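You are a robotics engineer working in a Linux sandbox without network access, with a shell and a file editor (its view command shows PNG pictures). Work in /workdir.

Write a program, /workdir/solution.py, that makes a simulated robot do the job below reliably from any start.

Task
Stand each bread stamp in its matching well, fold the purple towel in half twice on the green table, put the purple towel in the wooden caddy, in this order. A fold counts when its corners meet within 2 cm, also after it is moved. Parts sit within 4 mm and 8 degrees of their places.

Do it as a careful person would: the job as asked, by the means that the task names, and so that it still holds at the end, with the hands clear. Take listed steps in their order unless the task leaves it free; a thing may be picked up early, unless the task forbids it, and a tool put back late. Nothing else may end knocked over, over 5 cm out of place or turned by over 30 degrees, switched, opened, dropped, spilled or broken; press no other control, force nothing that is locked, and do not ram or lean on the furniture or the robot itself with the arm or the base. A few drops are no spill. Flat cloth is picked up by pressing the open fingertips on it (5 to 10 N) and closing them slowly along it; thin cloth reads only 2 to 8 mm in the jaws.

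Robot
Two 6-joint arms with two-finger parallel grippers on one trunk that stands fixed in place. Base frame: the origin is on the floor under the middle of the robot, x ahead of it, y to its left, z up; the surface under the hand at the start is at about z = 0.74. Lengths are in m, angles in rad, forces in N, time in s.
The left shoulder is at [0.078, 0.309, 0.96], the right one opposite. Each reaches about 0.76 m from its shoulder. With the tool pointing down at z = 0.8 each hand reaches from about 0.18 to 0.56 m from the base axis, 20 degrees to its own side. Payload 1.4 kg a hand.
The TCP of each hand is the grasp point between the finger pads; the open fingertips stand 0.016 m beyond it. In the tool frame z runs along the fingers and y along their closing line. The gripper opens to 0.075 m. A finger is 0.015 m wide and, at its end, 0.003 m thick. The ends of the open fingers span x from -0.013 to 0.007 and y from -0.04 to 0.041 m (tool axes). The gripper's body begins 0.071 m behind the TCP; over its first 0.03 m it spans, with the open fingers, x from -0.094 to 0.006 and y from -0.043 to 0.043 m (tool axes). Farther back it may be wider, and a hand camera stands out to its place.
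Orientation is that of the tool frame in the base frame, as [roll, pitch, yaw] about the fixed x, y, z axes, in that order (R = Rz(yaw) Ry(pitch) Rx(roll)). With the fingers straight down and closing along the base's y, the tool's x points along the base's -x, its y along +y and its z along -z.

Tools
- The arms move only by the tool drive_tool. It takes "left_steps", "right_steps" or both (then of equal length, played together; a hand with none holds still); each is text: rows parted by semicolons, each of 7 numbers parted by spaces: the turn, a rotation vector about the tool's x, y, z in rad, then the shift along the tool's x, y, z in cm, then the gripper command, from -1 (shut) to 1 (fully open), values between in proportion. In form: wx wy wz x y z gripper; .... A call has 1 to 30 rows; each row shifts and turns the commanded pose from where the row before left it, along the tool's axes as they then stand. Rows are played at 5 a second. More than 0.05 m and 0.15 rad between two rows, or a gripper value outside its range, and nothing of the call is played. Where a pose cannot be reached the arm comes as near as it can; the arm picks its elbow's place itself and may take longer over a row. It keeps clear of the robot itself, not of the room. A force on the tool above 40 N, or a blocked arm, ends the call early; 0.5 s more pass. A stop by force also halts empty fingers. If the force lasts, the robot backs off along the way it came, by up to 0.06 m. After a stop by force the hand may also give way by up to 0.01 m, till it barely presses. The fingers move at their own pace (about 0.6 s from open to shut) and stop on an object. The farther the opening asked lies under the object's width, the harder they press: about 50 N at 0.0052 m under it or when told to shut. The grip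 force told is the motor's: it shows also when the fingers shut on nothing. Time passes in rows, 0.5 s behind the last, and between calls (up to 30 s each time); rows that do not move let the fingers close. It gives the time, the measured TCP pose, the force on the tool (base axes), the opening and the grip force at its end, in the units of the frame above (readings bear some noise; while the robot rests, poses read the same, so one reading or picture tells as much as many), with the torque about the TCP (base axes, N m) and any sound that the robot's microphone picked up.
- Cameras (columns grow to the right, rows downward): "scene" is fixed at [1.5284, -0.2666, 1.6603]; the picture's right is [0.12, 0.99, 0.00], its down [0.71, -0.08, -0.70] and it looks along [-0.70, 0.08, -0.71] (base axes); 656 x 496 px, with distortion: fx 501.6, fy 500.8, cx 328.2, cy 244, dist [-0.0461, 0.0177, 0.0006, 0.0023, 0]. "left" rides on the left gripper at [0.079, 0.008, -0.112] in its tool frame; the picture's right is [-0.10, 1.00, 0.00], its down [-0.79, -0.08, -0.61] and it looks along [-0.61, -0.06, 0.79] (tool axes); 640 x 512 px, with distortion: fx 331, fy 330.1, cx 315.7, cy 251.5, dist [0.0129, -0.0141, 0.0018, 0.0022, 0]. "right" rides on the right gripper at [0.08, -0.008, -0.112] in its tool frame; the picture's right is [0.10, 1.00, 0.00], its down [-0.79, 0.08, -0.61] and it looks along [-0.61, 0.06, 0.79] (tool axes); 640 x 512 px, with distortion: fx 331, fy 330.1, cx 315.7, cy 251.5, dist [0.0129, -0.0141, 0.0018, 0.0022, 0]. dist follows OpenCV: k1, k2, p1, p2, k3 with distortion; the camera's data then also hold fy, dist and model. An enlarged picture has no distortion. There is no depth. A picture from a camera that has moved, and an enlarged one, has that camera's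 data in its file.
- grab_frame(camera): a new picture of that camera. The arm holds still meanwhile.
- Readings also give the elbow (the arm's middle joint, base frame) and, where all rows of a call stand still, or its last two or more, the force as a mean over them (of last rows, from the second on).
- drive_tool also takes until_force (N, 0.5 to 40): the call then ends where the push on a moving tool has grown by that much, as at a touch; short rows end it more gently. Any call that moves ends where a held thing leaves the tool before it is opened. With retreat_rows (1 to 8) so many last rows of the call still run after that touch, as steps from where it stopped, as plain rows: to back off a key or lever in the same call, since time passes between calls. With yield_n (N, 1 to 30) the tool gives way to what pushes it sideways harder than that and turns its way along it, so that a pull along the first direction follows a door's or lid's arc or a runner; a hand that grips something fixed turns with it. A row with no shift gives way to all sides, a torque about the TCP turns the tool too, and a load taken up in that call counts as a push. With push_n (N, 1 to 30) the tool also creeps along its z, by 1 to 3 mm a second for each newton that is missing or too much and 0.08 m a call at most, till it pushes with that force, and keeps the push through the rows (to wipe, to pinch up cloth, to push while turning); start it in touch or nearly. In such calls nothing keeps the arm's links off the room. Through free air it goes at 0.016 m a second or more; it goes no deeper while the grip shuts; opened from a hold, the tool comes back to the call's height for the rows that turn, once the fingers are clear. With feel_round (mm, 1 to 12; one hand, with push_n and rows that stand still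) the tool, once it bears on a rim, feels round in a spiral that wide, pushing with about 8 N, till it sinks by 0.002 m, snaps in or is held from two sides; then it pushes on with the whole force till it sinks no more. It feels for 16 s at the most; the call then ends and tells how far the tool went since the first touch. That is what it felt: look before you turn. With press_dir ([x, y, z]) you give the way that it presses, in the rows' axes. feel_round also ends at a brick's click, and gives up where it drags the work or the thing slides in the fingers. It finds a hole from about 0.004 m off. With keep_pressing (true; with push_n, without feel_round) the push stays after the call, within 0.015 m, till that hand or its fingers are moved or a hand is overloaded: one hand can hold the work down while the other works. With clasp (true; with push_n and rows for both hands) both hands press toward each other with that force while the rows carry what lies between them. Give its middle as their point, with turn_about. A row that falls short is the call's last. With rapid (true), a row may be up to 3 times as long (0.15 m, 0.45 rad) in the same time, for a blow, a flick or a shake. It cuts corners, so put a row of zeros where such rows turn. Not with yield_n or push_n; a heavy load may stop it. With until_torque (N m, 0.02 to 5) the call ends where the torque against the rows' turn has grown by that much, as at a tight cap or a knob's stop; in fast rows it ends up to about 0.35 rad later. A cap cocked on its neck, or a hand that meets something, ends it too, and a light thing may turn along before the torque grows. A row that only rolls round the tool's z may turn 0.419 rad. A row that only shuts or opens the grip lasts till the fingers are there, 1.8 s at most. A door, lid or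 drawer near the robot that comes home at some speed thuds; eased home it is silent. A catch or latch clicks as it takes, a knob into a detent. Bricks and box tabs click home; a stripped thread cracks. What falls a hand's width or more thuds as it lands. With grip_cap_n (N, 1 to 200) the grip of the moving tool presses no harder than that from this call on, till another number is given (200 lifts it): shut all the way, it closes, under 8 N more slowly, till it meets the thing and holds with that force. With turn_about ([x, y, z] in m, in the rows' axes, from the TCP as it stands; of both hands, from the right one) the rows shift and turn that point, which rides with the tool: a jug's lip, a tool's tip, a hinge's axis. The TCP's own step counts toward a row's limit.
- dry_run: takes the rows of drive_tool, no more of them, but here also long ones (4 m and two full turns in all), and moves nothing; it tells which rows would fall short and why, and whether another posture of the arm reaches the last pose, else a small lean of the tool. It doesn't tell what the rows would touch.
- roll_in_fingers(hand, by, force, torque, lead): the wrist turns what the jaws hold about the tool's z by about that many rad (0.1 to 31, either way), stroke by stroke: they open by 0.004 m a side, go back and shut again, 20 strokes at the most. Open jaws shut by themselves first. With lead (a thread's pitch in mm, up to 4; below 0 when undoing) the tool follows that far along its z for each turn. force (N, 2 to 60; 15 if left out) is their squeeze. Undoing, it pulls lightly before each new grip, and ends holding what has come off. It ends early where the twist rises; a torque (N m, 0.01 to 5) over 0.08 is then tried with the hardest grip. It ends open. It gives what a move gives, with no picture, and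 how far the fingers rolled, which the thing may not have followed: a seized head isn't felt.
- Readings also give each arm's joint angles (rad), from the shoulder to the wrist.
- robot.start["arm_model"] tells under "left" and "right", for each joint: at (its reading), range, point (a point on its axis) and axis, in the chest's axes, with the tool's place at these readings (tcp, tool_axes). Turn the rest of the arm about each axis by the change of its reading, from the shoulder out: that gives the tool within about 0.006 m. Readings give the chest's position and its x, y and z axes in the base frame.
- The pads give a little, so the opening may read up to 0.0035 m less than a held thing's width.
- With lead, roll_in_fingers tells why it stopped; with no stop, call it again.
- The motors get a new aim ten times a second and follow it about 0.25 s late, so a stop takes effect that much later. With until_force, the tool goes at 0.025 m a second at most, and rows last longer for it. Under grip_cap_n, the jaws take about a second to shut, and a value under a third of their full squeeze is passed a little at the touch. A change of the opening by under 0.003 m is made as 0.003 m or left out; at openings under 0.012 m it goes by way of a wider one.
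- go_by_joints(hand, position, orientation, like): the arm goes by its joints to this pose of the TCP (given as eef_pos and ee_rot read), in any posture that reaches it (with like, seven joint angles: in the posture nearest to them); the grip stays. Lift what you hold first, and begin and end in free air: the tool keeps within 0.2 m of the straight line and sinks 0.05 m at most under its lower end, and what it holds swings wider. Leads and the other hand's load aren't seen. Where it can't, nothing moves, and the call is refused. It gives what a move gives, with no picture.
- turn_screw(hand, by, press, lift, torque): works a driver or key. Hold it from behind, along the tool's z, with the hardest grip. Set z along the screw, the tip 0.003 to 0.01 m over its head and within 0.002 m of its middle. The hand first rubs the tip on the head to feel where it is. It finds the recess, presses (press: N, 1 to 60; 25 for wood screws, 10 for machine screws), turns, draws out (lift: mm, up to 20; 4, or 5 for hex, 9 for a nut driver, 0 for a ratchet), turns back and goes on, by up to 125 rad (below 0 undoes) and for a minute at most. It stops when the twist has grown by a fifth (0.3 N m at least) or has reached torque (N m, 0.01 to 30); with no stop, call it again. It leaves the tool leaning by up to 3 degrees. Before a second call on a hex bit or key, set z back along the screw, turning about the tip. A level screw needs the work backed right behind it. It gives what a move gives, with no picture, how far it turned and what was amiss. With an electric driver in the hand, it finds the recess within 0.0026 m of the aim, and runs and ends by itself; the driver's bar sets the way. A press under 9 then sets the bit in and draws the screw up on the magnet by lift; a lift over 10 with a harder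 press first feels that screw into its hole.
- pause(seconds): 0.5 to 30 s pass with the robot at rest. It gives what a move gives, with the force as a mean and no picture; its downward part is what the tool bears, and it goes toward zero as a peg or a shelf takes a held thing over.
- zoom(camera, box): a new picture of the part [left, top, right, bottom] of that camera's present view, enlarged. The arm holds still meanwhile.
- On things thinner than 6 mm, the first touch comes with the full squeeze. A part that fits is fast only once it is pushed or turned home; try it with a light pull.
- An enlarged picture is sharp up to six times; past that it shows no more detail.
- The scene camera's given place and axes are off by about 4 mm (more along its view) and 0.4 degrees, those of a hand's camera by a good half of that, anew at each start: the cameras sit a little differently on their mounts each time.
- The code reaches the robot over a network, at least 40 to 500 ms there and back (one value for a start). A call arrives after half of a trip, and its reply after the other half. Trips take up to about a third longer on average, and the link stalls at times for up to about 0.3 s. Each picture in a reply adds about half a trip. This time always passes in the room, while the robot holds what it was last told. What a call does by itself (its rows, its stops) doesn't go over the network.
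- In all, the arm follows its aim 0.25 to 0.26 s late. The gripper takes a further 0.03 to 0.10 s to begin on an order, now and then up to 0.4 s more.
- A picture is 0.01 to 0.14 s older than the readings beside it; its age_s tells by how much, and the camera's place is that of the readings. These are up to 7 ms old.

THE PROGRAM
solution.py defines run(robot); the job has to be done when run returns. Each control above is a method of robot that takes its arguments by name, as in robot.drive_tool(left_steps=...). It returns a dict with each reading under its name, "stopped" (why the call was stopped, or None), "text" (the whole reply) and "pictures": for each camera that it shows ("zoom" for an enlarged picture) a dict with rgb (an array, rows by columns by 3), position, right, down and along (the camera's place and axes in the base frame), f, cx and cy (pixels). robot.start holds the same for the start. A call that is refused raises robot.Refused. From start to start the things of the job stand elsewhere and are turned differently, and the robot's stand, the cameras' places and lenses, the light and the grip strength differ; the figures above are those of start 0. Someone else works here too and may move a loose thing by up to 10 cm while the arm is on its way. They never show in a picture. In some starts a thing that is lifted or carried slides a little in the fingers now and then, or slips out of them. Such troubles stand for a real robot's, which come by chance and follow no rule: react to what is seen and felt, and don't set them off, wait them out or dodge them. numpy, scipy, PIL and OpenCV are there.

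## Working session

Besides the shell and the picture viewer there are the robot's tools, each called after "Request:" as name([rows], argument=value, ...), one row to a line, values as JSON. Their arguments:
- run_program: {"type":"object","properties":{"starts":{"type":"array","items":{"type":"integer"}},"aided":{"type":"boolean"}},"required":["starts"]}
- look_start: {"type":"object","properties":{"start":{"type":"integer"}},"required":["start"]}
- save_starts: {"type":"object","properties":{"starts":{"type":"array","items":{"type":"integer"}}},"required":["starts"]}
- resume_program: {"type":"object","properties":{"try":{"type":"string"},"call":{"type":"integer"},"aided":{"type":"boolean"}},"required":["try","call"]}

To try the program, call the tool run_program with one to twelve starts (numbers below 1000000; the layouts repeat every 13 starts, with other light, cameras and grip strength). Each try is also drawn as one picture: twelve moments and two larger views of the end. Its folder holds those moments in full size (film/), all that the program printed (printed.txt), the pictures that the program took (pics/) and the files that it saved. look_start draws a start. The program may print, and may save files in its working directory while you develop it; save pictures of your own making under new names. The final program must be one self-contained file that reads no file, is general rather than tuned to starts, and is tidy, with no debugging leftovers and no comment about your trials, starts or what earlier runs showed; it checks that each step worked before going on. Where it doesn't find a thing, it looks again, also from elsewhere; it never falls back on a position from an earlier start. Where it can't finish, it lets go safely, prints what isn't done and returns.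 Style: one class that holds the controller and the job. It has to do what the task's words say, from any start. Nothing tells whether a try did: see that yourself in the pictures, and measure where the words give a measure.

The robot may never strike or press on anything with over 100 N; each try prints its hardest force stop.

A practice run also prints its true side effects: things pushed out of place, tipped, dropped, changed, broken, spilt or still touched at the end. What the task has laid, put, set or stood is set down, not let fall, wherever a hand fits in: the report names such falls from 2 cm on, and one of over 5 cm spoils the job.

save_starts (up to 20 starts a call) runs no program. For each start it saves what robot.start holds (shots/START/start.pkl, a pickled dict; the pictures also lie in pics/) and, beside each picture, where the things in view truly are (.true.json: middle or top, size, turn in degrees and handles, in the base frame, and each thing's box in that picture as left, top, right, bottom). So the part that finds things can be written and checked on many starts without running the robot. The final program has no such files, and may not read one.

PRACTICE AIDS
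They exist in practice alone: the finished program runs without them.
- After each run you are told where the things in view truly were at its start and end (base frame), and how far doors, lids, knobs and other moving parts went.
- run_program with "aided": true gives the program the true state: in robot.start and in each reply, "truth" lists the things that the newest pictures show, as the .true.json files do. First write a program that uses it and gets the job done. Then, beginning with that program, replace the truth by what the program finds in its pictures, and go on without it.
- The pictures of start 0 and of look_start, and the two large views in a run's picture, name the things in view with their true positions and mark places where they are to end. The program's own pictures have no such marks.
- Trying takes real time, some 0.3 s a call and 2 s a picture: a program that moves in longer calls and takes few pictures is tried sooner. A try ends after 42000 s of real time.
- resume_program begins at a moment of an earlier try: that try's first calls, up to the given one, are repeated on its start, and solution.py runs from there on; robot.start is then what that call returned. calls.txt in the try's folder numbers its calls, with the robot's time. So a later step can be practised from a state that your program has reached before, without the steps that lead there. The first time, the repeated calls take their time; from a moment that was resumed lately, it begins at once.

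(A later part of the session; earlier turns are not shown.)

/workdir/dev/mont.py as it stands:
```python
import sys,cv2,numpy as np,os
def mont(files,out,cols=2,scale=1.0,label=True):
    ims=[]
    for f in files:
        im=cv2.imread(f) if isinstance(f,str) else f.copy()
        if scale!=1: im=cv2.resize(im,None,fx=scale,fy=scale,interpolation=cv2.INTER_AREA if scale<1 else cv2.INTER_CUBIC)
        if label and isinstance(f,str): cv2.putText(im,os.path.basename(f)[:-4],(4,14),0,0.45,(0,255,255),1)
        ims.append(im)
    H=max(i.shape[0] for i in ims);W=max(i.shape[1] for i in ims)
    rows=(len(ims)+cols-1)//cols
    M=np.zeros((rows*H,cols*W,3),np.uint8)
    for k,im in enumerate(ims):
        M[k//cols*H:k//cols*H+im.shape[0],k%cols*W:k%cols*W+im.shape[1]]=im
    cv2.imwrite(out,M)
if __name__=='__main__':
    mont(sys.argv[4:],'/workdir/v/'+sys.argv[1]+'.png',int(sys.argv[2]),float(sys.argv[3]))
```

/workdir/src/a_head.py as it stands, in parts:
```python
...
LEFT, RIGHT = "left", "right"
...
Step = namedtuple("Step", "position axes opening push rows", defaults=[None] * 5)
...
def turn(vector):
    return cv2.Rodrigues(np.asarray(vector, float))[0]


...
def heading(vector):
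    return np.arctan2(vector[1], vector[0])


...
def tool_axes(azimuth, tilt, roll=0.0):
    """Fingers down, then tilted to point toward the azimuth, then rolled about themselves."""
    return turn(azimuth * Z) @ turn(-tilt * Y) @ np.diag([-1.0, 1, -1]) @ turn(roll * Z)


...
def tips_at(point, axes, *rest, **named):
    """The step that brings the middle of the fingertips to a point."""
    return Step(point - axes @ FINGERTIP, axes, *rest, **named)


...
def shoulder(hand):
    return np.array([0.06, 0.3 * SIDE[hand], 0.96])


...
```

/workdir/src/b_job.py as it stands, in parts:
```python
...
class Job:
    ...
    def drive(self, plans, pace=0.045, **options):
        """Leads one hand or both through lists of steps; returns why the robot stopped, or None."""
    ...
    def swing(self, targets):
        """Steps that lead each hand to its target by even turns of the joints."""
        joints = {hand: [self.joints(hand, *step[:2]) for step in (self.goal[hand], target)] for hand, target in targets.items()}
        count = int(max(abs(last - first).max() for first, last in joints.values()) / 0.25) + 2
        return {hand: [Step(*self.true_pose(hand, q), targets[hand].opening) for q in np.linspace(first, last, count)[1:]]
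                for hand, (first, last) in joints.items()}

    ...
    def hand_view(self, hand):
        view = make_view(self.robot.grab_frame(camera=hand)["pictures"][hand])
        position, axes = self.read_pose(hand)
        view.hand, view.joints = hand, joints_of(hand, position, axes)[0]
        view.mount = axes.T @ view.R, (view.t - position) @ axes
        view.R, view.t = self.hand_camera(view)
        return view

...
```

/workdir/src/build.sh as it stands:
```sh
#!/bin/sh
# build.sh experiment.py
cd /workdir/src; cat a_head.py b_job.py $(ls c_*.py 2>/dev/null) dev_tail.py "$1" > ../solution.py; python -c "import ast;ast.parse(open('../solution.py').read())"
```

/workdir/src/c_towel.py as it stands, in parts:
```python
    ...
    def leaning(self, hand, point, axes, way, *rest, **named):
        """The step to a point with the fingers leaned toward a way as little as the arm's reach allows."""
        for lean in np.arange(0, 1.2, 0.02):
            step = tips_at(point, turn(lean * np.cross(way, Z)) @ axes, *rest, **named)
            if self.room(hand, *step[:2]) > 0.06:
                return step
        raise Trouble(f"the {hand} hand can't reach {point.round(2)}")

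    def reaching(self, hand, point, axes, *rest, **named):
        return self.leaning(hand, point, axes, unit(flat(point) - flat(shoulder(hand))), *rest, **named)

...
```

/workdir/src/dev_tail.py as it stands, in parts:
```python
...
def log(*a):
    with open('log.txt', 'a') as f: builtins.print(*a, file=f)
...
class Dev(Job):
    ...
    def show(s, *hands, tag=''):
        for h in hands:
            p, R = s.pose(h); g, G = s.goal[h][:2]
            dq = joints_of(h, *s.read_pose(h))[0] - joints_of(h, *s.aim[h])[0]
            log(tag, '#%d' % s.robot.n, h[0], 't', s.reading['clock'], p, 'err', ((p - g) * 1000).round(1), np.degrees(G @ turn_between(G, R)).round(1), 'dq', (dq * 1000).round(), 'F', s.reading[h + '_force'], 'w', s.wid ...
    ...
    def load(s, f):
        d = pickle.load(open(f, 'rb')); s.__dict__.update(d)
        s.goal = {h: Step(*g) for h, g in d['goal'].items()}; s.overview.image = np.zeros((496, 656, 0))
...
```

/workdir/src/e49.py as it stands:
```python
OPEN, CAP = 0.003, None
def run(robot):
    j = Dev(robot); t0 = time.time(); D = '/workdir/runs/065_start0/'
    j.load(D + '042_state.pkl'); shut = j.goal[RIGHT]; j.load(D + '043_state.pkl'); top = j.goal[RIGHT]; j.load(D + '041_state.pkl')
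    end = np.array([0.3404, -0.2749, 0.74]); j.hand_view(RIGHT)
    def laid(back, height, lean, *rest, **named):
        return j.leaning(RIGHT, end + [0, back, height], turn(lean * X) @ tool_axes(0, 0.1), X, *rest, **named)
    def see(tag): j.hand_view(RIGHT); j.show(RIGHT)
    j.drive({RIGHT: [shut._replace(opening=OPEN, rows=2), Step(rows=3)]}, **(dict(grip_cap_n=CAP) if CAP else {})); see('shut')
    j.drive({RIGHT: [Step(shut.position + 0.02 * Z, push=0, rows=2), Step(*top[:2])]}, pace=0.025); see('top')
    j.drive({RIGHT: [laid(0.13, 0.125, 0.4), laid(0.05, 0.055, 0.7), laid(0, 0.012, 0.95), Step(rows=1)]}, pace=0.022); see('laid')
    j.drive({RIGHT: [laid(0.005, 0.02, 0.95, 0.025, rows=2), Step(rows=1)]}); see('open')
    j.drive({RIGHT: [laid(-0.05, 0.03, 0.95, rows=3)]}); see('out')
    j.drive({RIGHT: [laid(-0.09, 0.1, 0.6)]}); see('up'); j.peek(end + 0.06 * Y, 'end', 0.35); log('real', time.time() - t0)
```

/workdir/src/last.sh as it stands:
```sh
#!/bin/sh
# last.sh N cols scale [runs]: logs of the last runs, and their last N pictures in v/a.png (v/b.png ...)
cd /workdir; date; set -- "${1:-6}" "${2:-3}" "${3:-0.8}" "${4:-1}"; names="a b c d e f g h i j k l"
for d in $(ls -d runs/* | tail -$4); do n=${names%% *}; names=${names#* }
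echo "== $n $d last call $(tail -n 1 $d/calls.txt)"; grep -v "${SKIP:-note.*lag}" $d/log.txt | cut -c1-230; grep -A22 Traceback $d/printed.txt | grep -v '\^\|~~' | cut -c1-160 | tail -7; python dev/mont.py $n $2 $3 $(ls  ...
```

View /workdir/v/a.png

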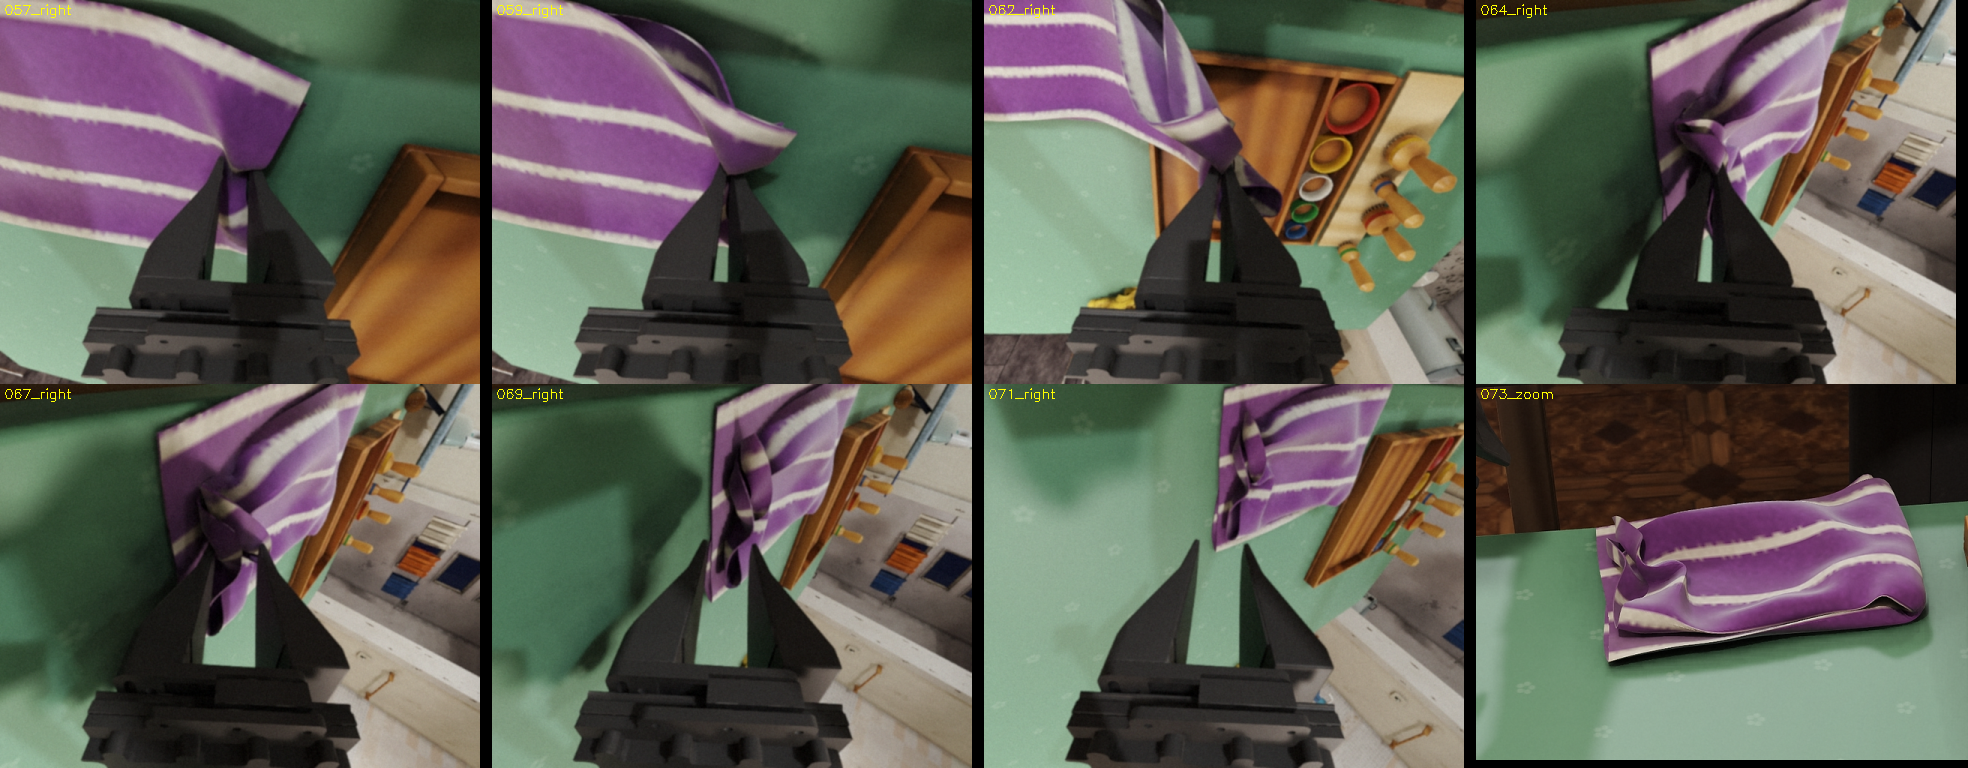

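```bash
cd /workdir; sed -i 's/^OPEN, CAP = .*/OPEN, CAP = 0.0055, None/' src/e49.py; src/build.sh e49.py
```

```text
(no output)
```

Request:
resume_program(try="065_start0", call=41, aided=true)

```text
start 0: the program ran to its end; ended at 113 s after 14 calls; force stops 0; side effects: none; picture: runs/067_start0/film.png
truly, at the start (base frame, m): wooden caddy middle [0.476, 0.097, 0.755], turned 89.0 degrees; smallest bread stamp middle [0.487, 0.3, 0.796], turned 90.0 degrees; small bread stamp middle [0.647, 0.314, 0.796], turned 8.0 degrees; medium bread stamp middle [0.314, 0.441, 0.757], turned -160.0 degrees; large bread stamp middle [0.426, 0.3, 0.796], turned 90.0 degrees; largest bread stamp middle [0.559, 0.333, 0.796], turned -11.0 degrees; purple towel middle [0.459, -0.414, 0.74], its own corners [[0.664, -0.215, 0.741], [0.353, -0.155, 0.742], [0.262, -0.606, 0.741], [0.573, -0.655, 0.715]], 100% lying open; green table top [0.67, -0.03, 0.74], turned 90.0 degrees; wooden caddy top [0.476, 0.061, 0.748], turned 89.0 degrees; stamp board middle [0.49, 0.3, 0.745], turned 90.0 degrees
truly, at the end (base frame, m): wooden caddy middle [0.476, 0.097, 0.755], turned 89.0 degrees; smallest bread stamp middle [0.487, 0.3, 0.796], turned 90.0 degrees; small bread stamp middle [0.647, 0.314, 0.796], turned 8.0 degrees; medium bread stamp middle [0.314, 0.441, 0.757], turned -160.0 degrees; large bread stamp middle [0.426, 0.3, 0.796], turned 90.0 degrees; largest bread stamp middle [0.559, 0.333, 0.796], turned -11.0 degrees; purple towel middle [0.348, -0.188, 0.749], its own corners [[0.289, -0.276, 0.76], [0.292, -0.281, 0.744], [0.271, -0.298, 0.743], [0.271, -0.293, 0.741]], 26% lying open; green table top [0.67, -0.03, 0.74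], turned 90.0 degrees; wooden caddy top [0.476, 0.061, 0.748], turned 89.0 degrees; stamp board middle [0.49, 0.3, 0.745], turned 90.0 degrees
```

```bash
cd /workdir; src/last.sh 8 4 0.75
```

```text
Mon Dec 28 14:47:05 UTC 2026
== a runs/067_start0 last call 55 112.8 s zoom
 #3 r t 97.3 [ 0.3581 -0.1283  0.7567] err [4.  6.1 2.1] [ 1.6 -0.7  0.1] dq [  1. -22. -12.  12. -13.  -5.] F [-0.3, 1.2, 5.1] w 0.0052 1.2
 #5 r t 101.0 [0.3584 0.0299 0.9407] err [ 0.4  0.1 -0.2] [-0.1 -0.5 -0.2] dq [ 2. -5.  9. -8.  7.  4.] F [-6.2, -5.4, -2.6] w 0.005 0.9
 #7 r t 106.3 [ 0.3375 -0.2862  0.762 ] err [1.7 1.4 1. ] [-0.2 -0.2  0.2] dq [ 7. -5. -1. -4.  0.  7.] F [-0.8, 0.7, 0.7] w 0.005 0.6
 #9 r t 108.2 [ 0.336  -0.2823  0.7682] err [ 0.2  0.3 -0.9] [-0.   0.4 -0.1] dq [ 2.  5. -4.  0.  2.  7.] F [0.6, -0.3, -0.3] w 0.0252 0.0
 #11 r t 110.1 [ 0.336  -0.3357  0.7802] err [0.2 1.9 1.1] [ 0.4 -0.1 -0.1] dq [ 3. -2.  4. -0. -8.  0.] F [-1.3, 2.1, 1.1] w 0.0252 0.0
 #13 r t 112.1 [ 0.3349 -0.3741  0.851 ] err [-0.9 -0.3 -1.8] [ 0.5 -0.1  0.1] dq [ -5.   8.   1.   0.  -6. -11.] F [1.7, -2.8, -2.5] w 0.0252 0.0
TOWEL end #14 [[0.289, -0.276, 0.76], [0.292, -0.281, 0.744], [0.271, -0.298, 0.743], [0.271, -0.293, 0.741]] d01,02,03,12,13,23 [17. 33. 31. 27. 24.  5.] top 0.787 open 0.26
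    widths 0.075 0.0252
real 155.46412706375122
```

View /workdir/v/a.png

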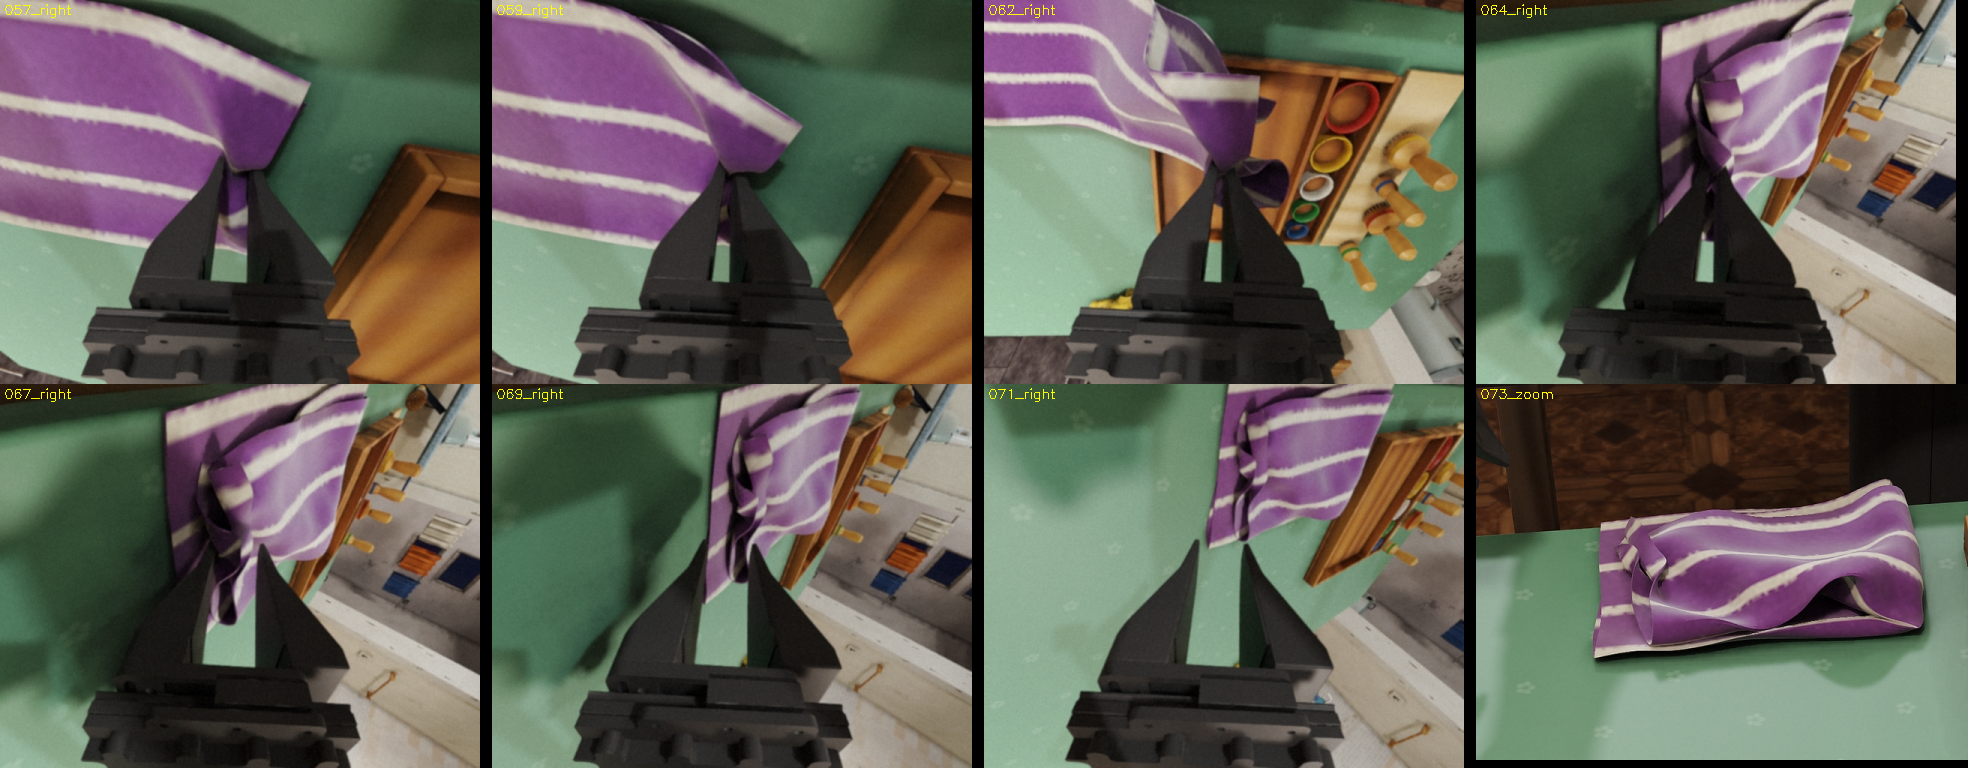

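```bash
cd /workdir; python - <<'EOF'
import cv2,numpy as np
def crop(f,box,s):
    im=cv2.imread(f)[box[1]:box[3],box[0]:box[2]]; im=np.uint8(255*(im/255.)**0.7); return cv2.resize(im,None,fx=s,fy=s,interpolation=cv2.INTER_CUBIC)
R='runs/067_start0/pics/'
a=[crop(R+'057_right.png',(240,80,450,340),3),crop(R+'059_right.png',(240,80,450,340),3),crop(R+'062_right.png',(200,50,410,310),3)]
b=[crop(R+'069_right.png',(240,40,450,300),3),crop(R+'073_zoom.png',(140,130,350,390),3),crop('runs/066_start0/pics/073_zoom.png',(140,130,350,390),3)]
cv2.imwrite('v/a.png',np.vstack([np.hstack(a),np.hstack(b)]))
EOF
```

```text
(no output)
```

View /workdir/v/a.png

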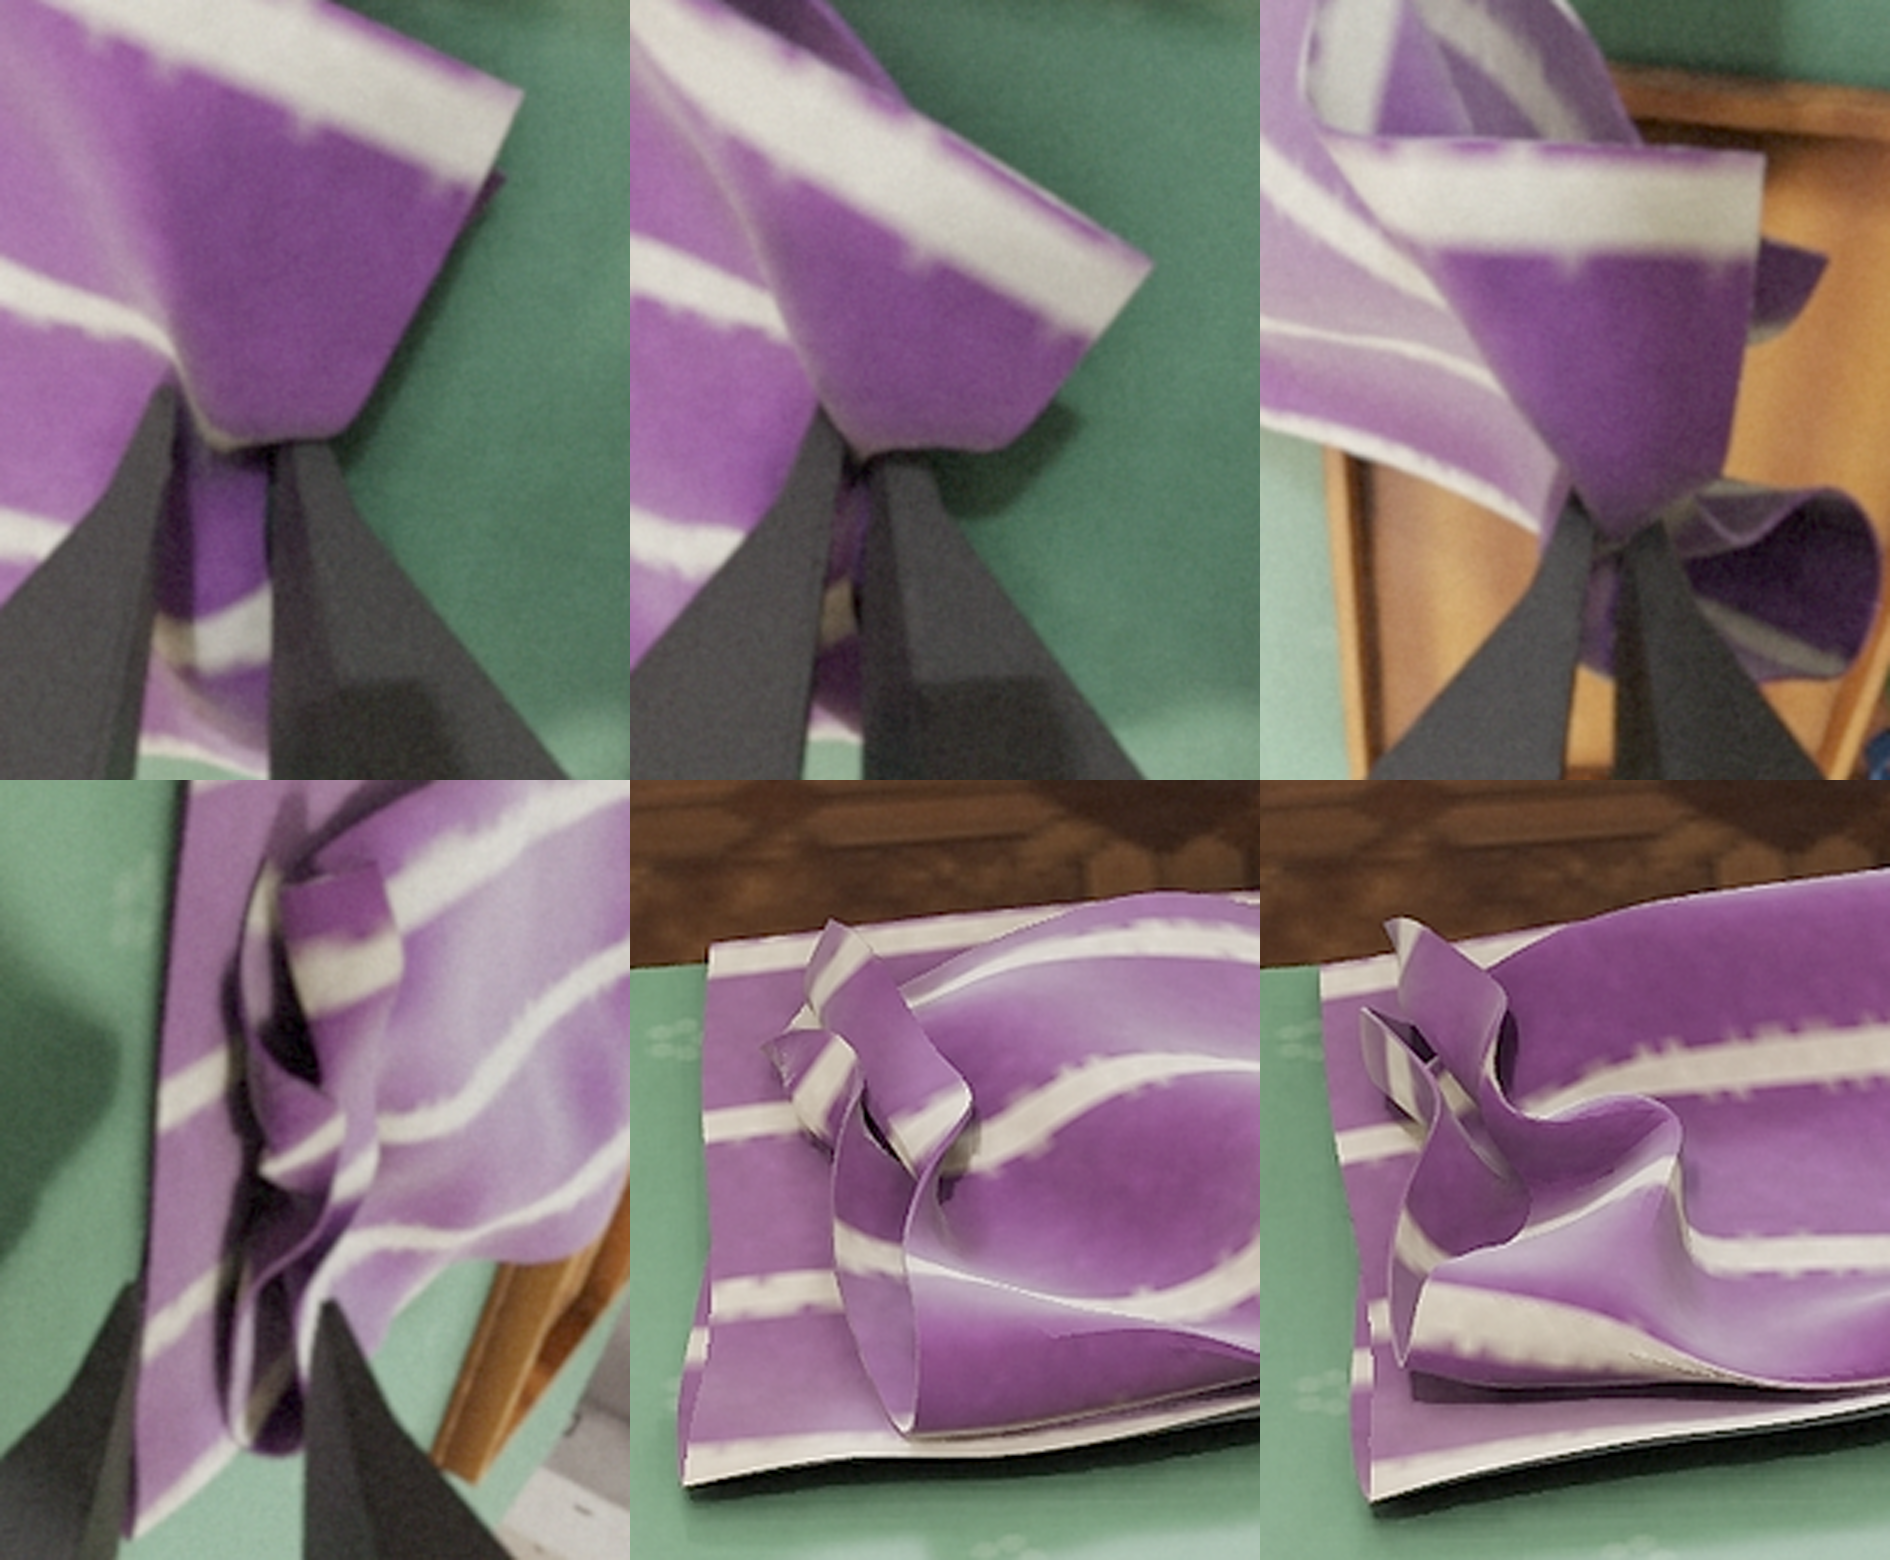

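```bash
cd /workdir; cat > src/e50.py <<'EOF'
def run(robot):
    j = Dev(robot); t0 = time.time(); D = '/workdir/runs/065_start0/'
    j.load(D + '042_state.pkl'); shut = j.goal[RIGHT]; j.load(D + '043_state.pkl'); top = j.goal[RIGHT]; j.load(D + '041_state.pkl')
    end = np.array([0.3404, -0.2749, 0.74])
    def laid(back, height, lean, *rest, **named):
        return j.leaning(RIGHT, end + [0, back, height], turn(lean * X) @ tool_axes(0, 0.1), X, *rest, **named)
    def see(tag): j.hand_view(RIGHT); j.peek(end + 0.06 * Y, tag, 0.35); j.show(RIGHT, LEFT)
    j.drive({RIGHT: [shut._replace(opening=0.0, rows=2), Step(rows=2)]})
    j.drive({RIGHT: [Step(shut.position + 0.02 * Z, push=0, rows=2), Step(*top[:2])]}, pace=0.025)
    j.drive({RIGHT: [laid(0.13, 0.125, 0.4), laid(0.05, 0.055, 0.7), laid(0, 0.012, 0.95), Step(rows=1)]}, pace=0.022)
    spot = end + 0.1 * Y; A = j.reaching(LEFT, spot + 0.03 * Z, tool_axes(heading(spot - shoulder(LEFT)), 0)).axes
    j.drive(j.swing({LEFT: j.reaching(LEFT, spot + 0.09 * Z, A, 0.01)}))
    j.drive({LEFT: [tips_at(spot + 0.02 * Z, A), tips_at(spot + 0.003 * Z, A, push=6, rows=3)]}); see('pinned')
    j.drive({RIGHT: [Step(rows=3), laid(-0.025, 0.012, 0.95)]}, pace=0.012, grip_cap_n=2); see('half')
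    j.drive({RIGHT: [laid(-0.06, 0.012, 0.95)]}, pace=0.012); see('out')
    j.drive({RIGHT: [laid(-0.07, 0.02, 0.95, 0.02), laid(-0.09, 0.1, 0.6)], LEFT: [Step(push=0), j.reaching(LEFT, spot + 0.1 * Z, A)]}, grip_cap_n=200); see('up'); log('real', time.time() - t0)
EOF
src/build.sh e50.py
```

```text
(no output)
```

Request:
resume_program(try="065_start0", call=41, aided=true)

```text
start 0: the program ran to its end; ended at 122 s after 16 calls; force stops 0; side effects: none; picture: runs/068_start0/film.png
truly, at the start (base frame, m): wooden caddy middle [0.476, 0.097, 0.755], turned 89.0 degrees; smallest bread stamp middle [0.487, 0.3, 0.796], turned 90.0 degrees; small bread stamp middle [0.647, 0.314, 0.796], turned 8.0 degrees; medium bread stamp middle [0.314, 0.441, 0.757], turned -160.0 degrees; large bread stamp middle [0.426, 0.3, 0.796], turned 90.0 degrees; largest bread stamp middle [0.559, 0.333, 0.796], turned -11.0 degrees; purple towel middle [0.459, -0.414, 0.74], its own corners [[0.664, -0.215, 0.741], [0.353, -0.155, 0.742], [0.262, -0.606, 0.741], [0.573, -0.655, 0.715]], 100% lying open; green table top [0.67, -0.03, 0.74], turned 90.0 degrees; wooden caddy top [0.476, 0.061, 0.748], turned 89.0 degrees; stamp board middle [0.49, 0.3, 0.745], turned 90.0 degrees
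truly, at the end (base frame, m): wooden caddy middle [0.476, 0.097, 0.755], turned 89.0 degrees; smallest bread stamp middle [0.487, 0.3, 0.796], turned 90.0 degrees; small bread stamp middle [0.647, 0.314, 0.796], turned 8.0 degrees; medium bread stamp middle [0.314, 0.441, 0.757], turned -160.0 degrees; large bread stamp middle [0.426, 0.3, 0.796], turned 90.0 degrees; largest bread stamp middle [0.559, 0.333, 0.796], turned -11.0 degrees; purple towel middle [0.344, -0.227, 0.745], its own corners [[0.293, -0.345, 0.757], [0.286, -0.357, 0.741], [0.274, -0.331, 0.743], [0.273, -0.325, 0.741]], 26% lying open; green table top [0.67, -0.03, 0.74], turned 90.0 degrees; wooden caddy top [0.476, 0.061, 0.748], turned 89.0 degrees
```

```bash
cd /workdir; src/last.sh 8 4 0.75
```

```text
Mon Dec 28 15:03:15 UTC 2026
== a runs/068_start0 last call 57 121.5 s zoom
TOWEL pinned #7 [[0.293, -0.289, 0.767], [0.294, -0.306, 0.763], [0.269, -0.295, 0.743], [0.268, -0.289, 0.741]] d01,02,03,12,13,23 [17. 34. 36. 34. 38.  6.] top 0.794 open 0.25
    widths 0.0104 0.0028
 #7 r t 112.2 [ 0.3381 -0.2863  0.7625] err [2.2 1.3 1.5] [-0.4 -0.2  0.3] dq [ 9. -7. -4. -1.  3.  8.] F [-0.1, 1.3, 1.8] w 0.0028 48.7
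 #7 l t 112.2 [ 0.3322 -0.1638  0.7591] err [-4.8  5.3  1.3] [ 1.4  0.7 -0.2] dq [  4. -43. -19.  17.   1.   0.] F [-4.7, 8.7, 6.8] w 0.0104 0.2
TOWEL half #10 [[0.286, -0.296, 0.769], [0.288, -0.319, 0.754], [0.269, -0.299, 0.743], [0.269, -0.293, 0.741]] d01,02,03,12,13,23 [28. 31. 33. 30. 35.  6.] top 0.787 open 0.25
    widths 0.009 0.004
 #10 r t 115.6 [ 0.3345 -0.3049  0.765 ] err [-1.3  7.7  3.9] [ 1.6  0.8 -0.1] dq [ 13.   1.   5.  13. -24.   9.] F [-1.5, 3.7, -0.2] w 0.004 6.0
 #10 l t 115.6 [ 0.3334 -0.1697  0.7598] err [-3.6 -0.6  2. ] [-0.2  0.5 -0.3] dq [  3. -51.  -6. -15.  -9.   0.] F [1.5, -2.9, 6.9] w 0.009 0.1
TOWEL out #13 [[0.288, -0.33, 0.767], [0.289, -0.352, 0.754], [0.274, -0.331, 0.743], [0.273, -0.325, 0.741]] d01,02,03,12,13,23 [26. 28. 30. 28. 34.  6.] top 0.792 open 0.25
    widths 0.0096 0.004
 #13 r t 117.9 [ 0.3362 -0.3382  0.7666] err [0.3 9.4 5.5] [ 2.1  0.8 -0.5] dq [ 15.   0.   5.  18. -32.  11.] F [-2.2, 3.9, 0.7] w 0.004 5.7
 #13 l t 117.9 [ 0.3364 -0.1764  0.7601] err [-0.6 -7.3  2.3] [-1.9 -0.2 -0.4] dq [  4. -55.   4. -53. -12.  -0.] F [0.6, -3.3, 4.8] w 0.0096 0.1
TOWEL up #16 [[0.293, -0.345, 0.757], [0.286, -0.357, 0.741], [0.274, -0.331, 0.743], [0.273, -0.325, 0.741]] d01,02,03,12,13,23 [21. 27. 32. 29. 35.  6.] top 0.769 open 0.26
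    widths 0.0096 0.0202
 #16 r t 120.7 [ 0.3357 -0.3741  0.8513] err [-0.1 -0.4 -1.6] [ 0.4  0.3 -0.2] dq [-3. 11. -5.  3. -4. -2.] F [4.1, -3.0, -0.8] w 0.0202 0.1
 #16 l t 120.7 [ 0.3362 -0.1685  0.8504] err [-0.3 -0.2 -4. ] [ 0.1  0.2 -0.3] dq [-0.  4.  8. -9. -4. -4.] F [-2.1, 2.5, -2.1] w 0.0096 0.0
real 200.5660228729248
```

View /workdir/v/a.png

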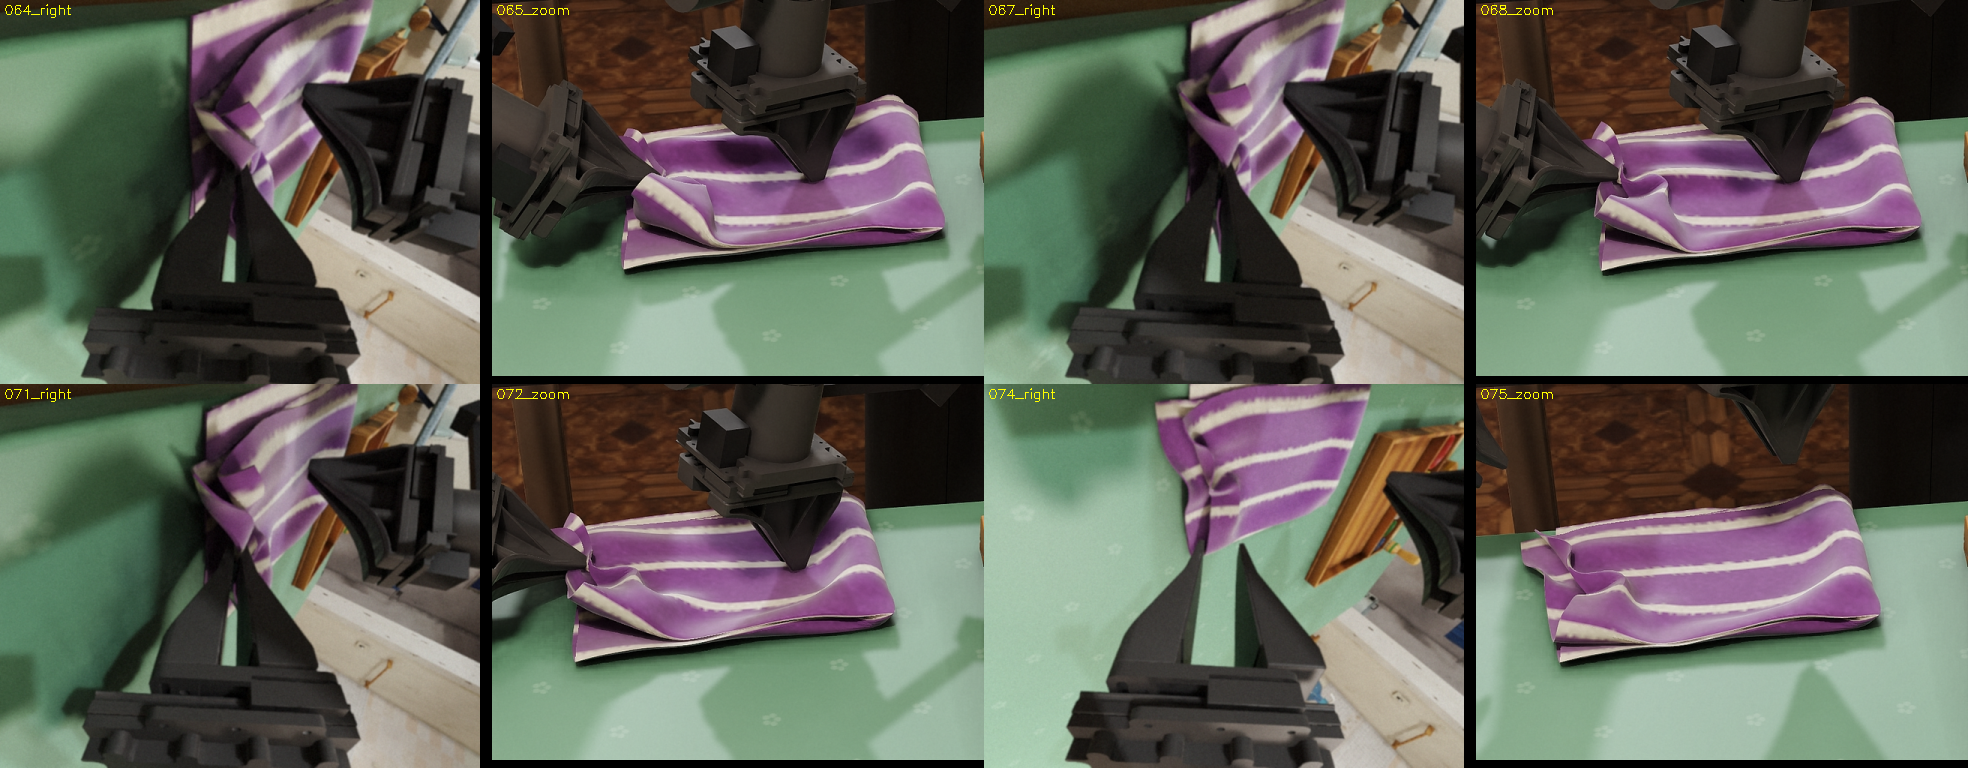

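```bash
cd /workdir; cat > src/e50.py <<'EOF'
def run(robot):
    j = Dev(robot); t0 = time.time(); D = '/workdir/runs/065_start0/'
    j.load(D + '042_state.pkl'); shut = j.goal[RIGHT]; j.load(D + '043_state.pkl'); top = j.goal[RIGHT]; j.load(D + '041_state.pkl')
    end = np.array([0.3404, -0.2749, 0.74])
    def laid(back, height, lean, *rest, **named):
        return j.leaning(RIGHT, end + [0, back, height], turn(lean * X) @ tool_axes(0, 0.1), X, *rest, **named)
    def see(tag): j.hand_view(RIGHT); j.peek(end + 0.06 * Y, tag, 0.35); j.show(RIGHT)
    j.drive({RIGHT: [shut._replace(opening=0.0, rows=2), Step(rows=2)]})
    j.drive({RIGHT: [Step(shut.position + 0.02 * Z, push=0, rows=2), Step(*top[:2])]}, pace=0.025)
    j.drive({RIGHT: [laid(0.13, 0.125, 0.4), laid(0.05, 0.055, 0.7), laid(0, 0.012, 0.95), Step(rows=1)]}, pace=0.022)
    j.drive({RIGHT: [laid(0.005, 0.02, 0.95, 0.025, rows=2), Step(rows=1), laid(-0.045, 0.03, 0.95, rows=3), laid(-0.045, 0.07, 0.6)]}); see('free')
    def spread(g, z, *rest, **k): return laid(0.045 - g / 2 - 0.004 * (g > 0.01), z, min(0.2, 0.002 / max(g, 0.01)) * -1, g, *rest, **k)
    j.drive({RIGHT: [spread(0.005, 0.05), spread(0.005, 0.015), spread(0.005, 0.004, 4, 2)]}); see('down')
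    j.drive({RIGHT: [spread(0.02, 0.004, rows=2), spread(0.04, 0.004, rows=2), spread(0.075, 0.004, rows=4)]}); see('spread')
    j.drive({RIGHT: [spread(0.075, 0.02, 0, 2), spread(0.075, 0.1)]}); see('up'); log('real', time.time() - t0)
EOF
src/build.sh e50.py
```

```text
(no output)
```

Request:
resume_program(try="065_start0", call=41, aided=true)

```text
start 0: the program ran to its end; ended at 118 s after 15 calls; force stops 0; side effects: none; picture: runs/069_start0/film.png
truly, at the start (base frame, m): wooden caddy middle [0.476, 0.097, 0.755], turned 89.0 degrees; smallest bread stamp middle [0.487, 0.3, 0.796], turned 90.0 degrees; small bread stamp middle [0.647, 0.314, 0.796], turned 8.0 degrees; medium bread stamp middle [0.314, 0.441, 0.757], turned -160.0 degrees; large bread stamp middle [0.426, 0.3, 0.796], turned 90.0 degrees; largest bread stamp middle [0.559, 0.333, 0.796], turned -11.0 degrees; purple towel middle [0.459, -0.414, 0.74], its own corners [[0.664, -0.215, 0.741], [0.353, -0.155, 0.742], [0.262, -0.606, 0.741], [0.573, -0.655, 0.715]], 100% lying open; green table top [0.67, -0.03, 0.74], turned 90.0 degrees; wooden caddy top [0.476, 0.061, 0.748], turned 89.0 degrees; stamp board middle [0.49, 0.3, 0.745], turned 90.0 degrees
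truly, at the end (base frame, m): wooden caddy middle [0.476, 0.097, 0.755], turned 89.0 degrees; smallest bread stamp middle [0.487, 0.3, 0.796], turned 90.0 degrees; small bread stamp middle [0.647, 0.314, 0.796], turned 8.0 degrees; medium bread stamp middle [0.314, 0.441, 0.757], turned -160.0 degrees; large bread stamp middle [0.426, 0.3, 0.796], turned 90.0 degrees; largest bread stamp middle [0.559, 0.333, 0.796], turned -11.0 degrees; purple towel middle [0.341, -0.208, 0.745], its own corners [[0.281, -0.331, 0.752], [0.278, -0.335, 0.741], [0.269, -0.311, 0.743], [0.268, -0.305, 0.741]], 27% lying open; green table top [0.67, -0.03, 0.74], turned 90.0 degrees; wooden caddy top [0.476, 0.061, 0.748], turned 89.0 degrees; stamp board middle [0.49, 0.3, 0.745], turned 90.0 degrees
```

```bash
cd /workdir; src/last.sh 8 4 0.75
```

```text
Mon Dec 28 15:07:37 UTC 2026
== a runs/069_start0 last call 56 118.2 s zoom
TOWEL free #6 [[0.286, -0.307, 0.758], [0.284, -0.319, 0.741], [0.269, -0.295, 0.743], [0.268, -0.289, 0.741]] d01,02,03,12,13,23 [21. 26. 31. 28. 34.  6.] top 0.77 open 0.26
    widths 0.075 0.0252
 #6 r t 107.8 [ 0.3374 -0.3278  0.8225] err [ 1.6  0.9 -0.4] [ 0.5 -0.   0. ] dq [ 1.  8. -7.  2. -8. -1.] F [0.3, -0.2, -3.0] w 0.0252 0.1
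TOWEL down #9 [[0.286, -0.307, 0.758], [0.284, -0.319, 0.741], [0.269, -0.295, 0.743], [0.268, -0.289, 0.741]] d01,02,03,12,13,23 [21. 26. 31. 28. 34.  6.] top 0.769 open 0.26
    widths 0.075 0.0048
 #9 r t 111.4 [ 0.3354 -0.2286  0.7588] err [-0.4  0.7 -0.5] [0.3 0.3 0.1] dq [ -1. -10.  -9.  15.   3.  -6.] F [-0.3, -0.3, 5.0] w 0.0048 0.0
TOWEL spread #12 [[0.283, -0.333, 0.748], [0.278, -0.335, 0.741], [0.269, -0.311, 0.743], [0.269, -0.305, 0.741]] d01,02,03,12,13,23 [ 9. 27. 32. 26. 31.  6.] top 0.764 open 0.26
    widths 0.075 0.0748
 #12 r t 114.8 [ 0.3345 -0.2672  0.759 ] err [-1.3  3.8 -0.7] [ 0.4  0.5 -0. ] dq [  9.  -7. -12.  14.  -6.   9.] F [0.5, 1.4, 3.4] w 0.0748 0.0
TOWEL up #15 [[0.281, -0.331, 0.752], [0.278, -0.335, 0.741], [0.269, -0.311, 0.743], [0.268, -0.305, 0.741]] d01,02,03,12,13,23 [12. 25. 31. 26. 32.  6.] top 0.762 open 0.27
    widths 0.075 0.075
 #15 r t 117.4 [ 0.3341 -0.27    0.8541] err [-1.7  1.  -1.5] [ 0.3  0.5 -0. ] dq [ 0.  5.  1.  3. -6.  2.] F [-1.1, 0.8, -2.9] w 0.075 0.0
real 154.98647832870483
```

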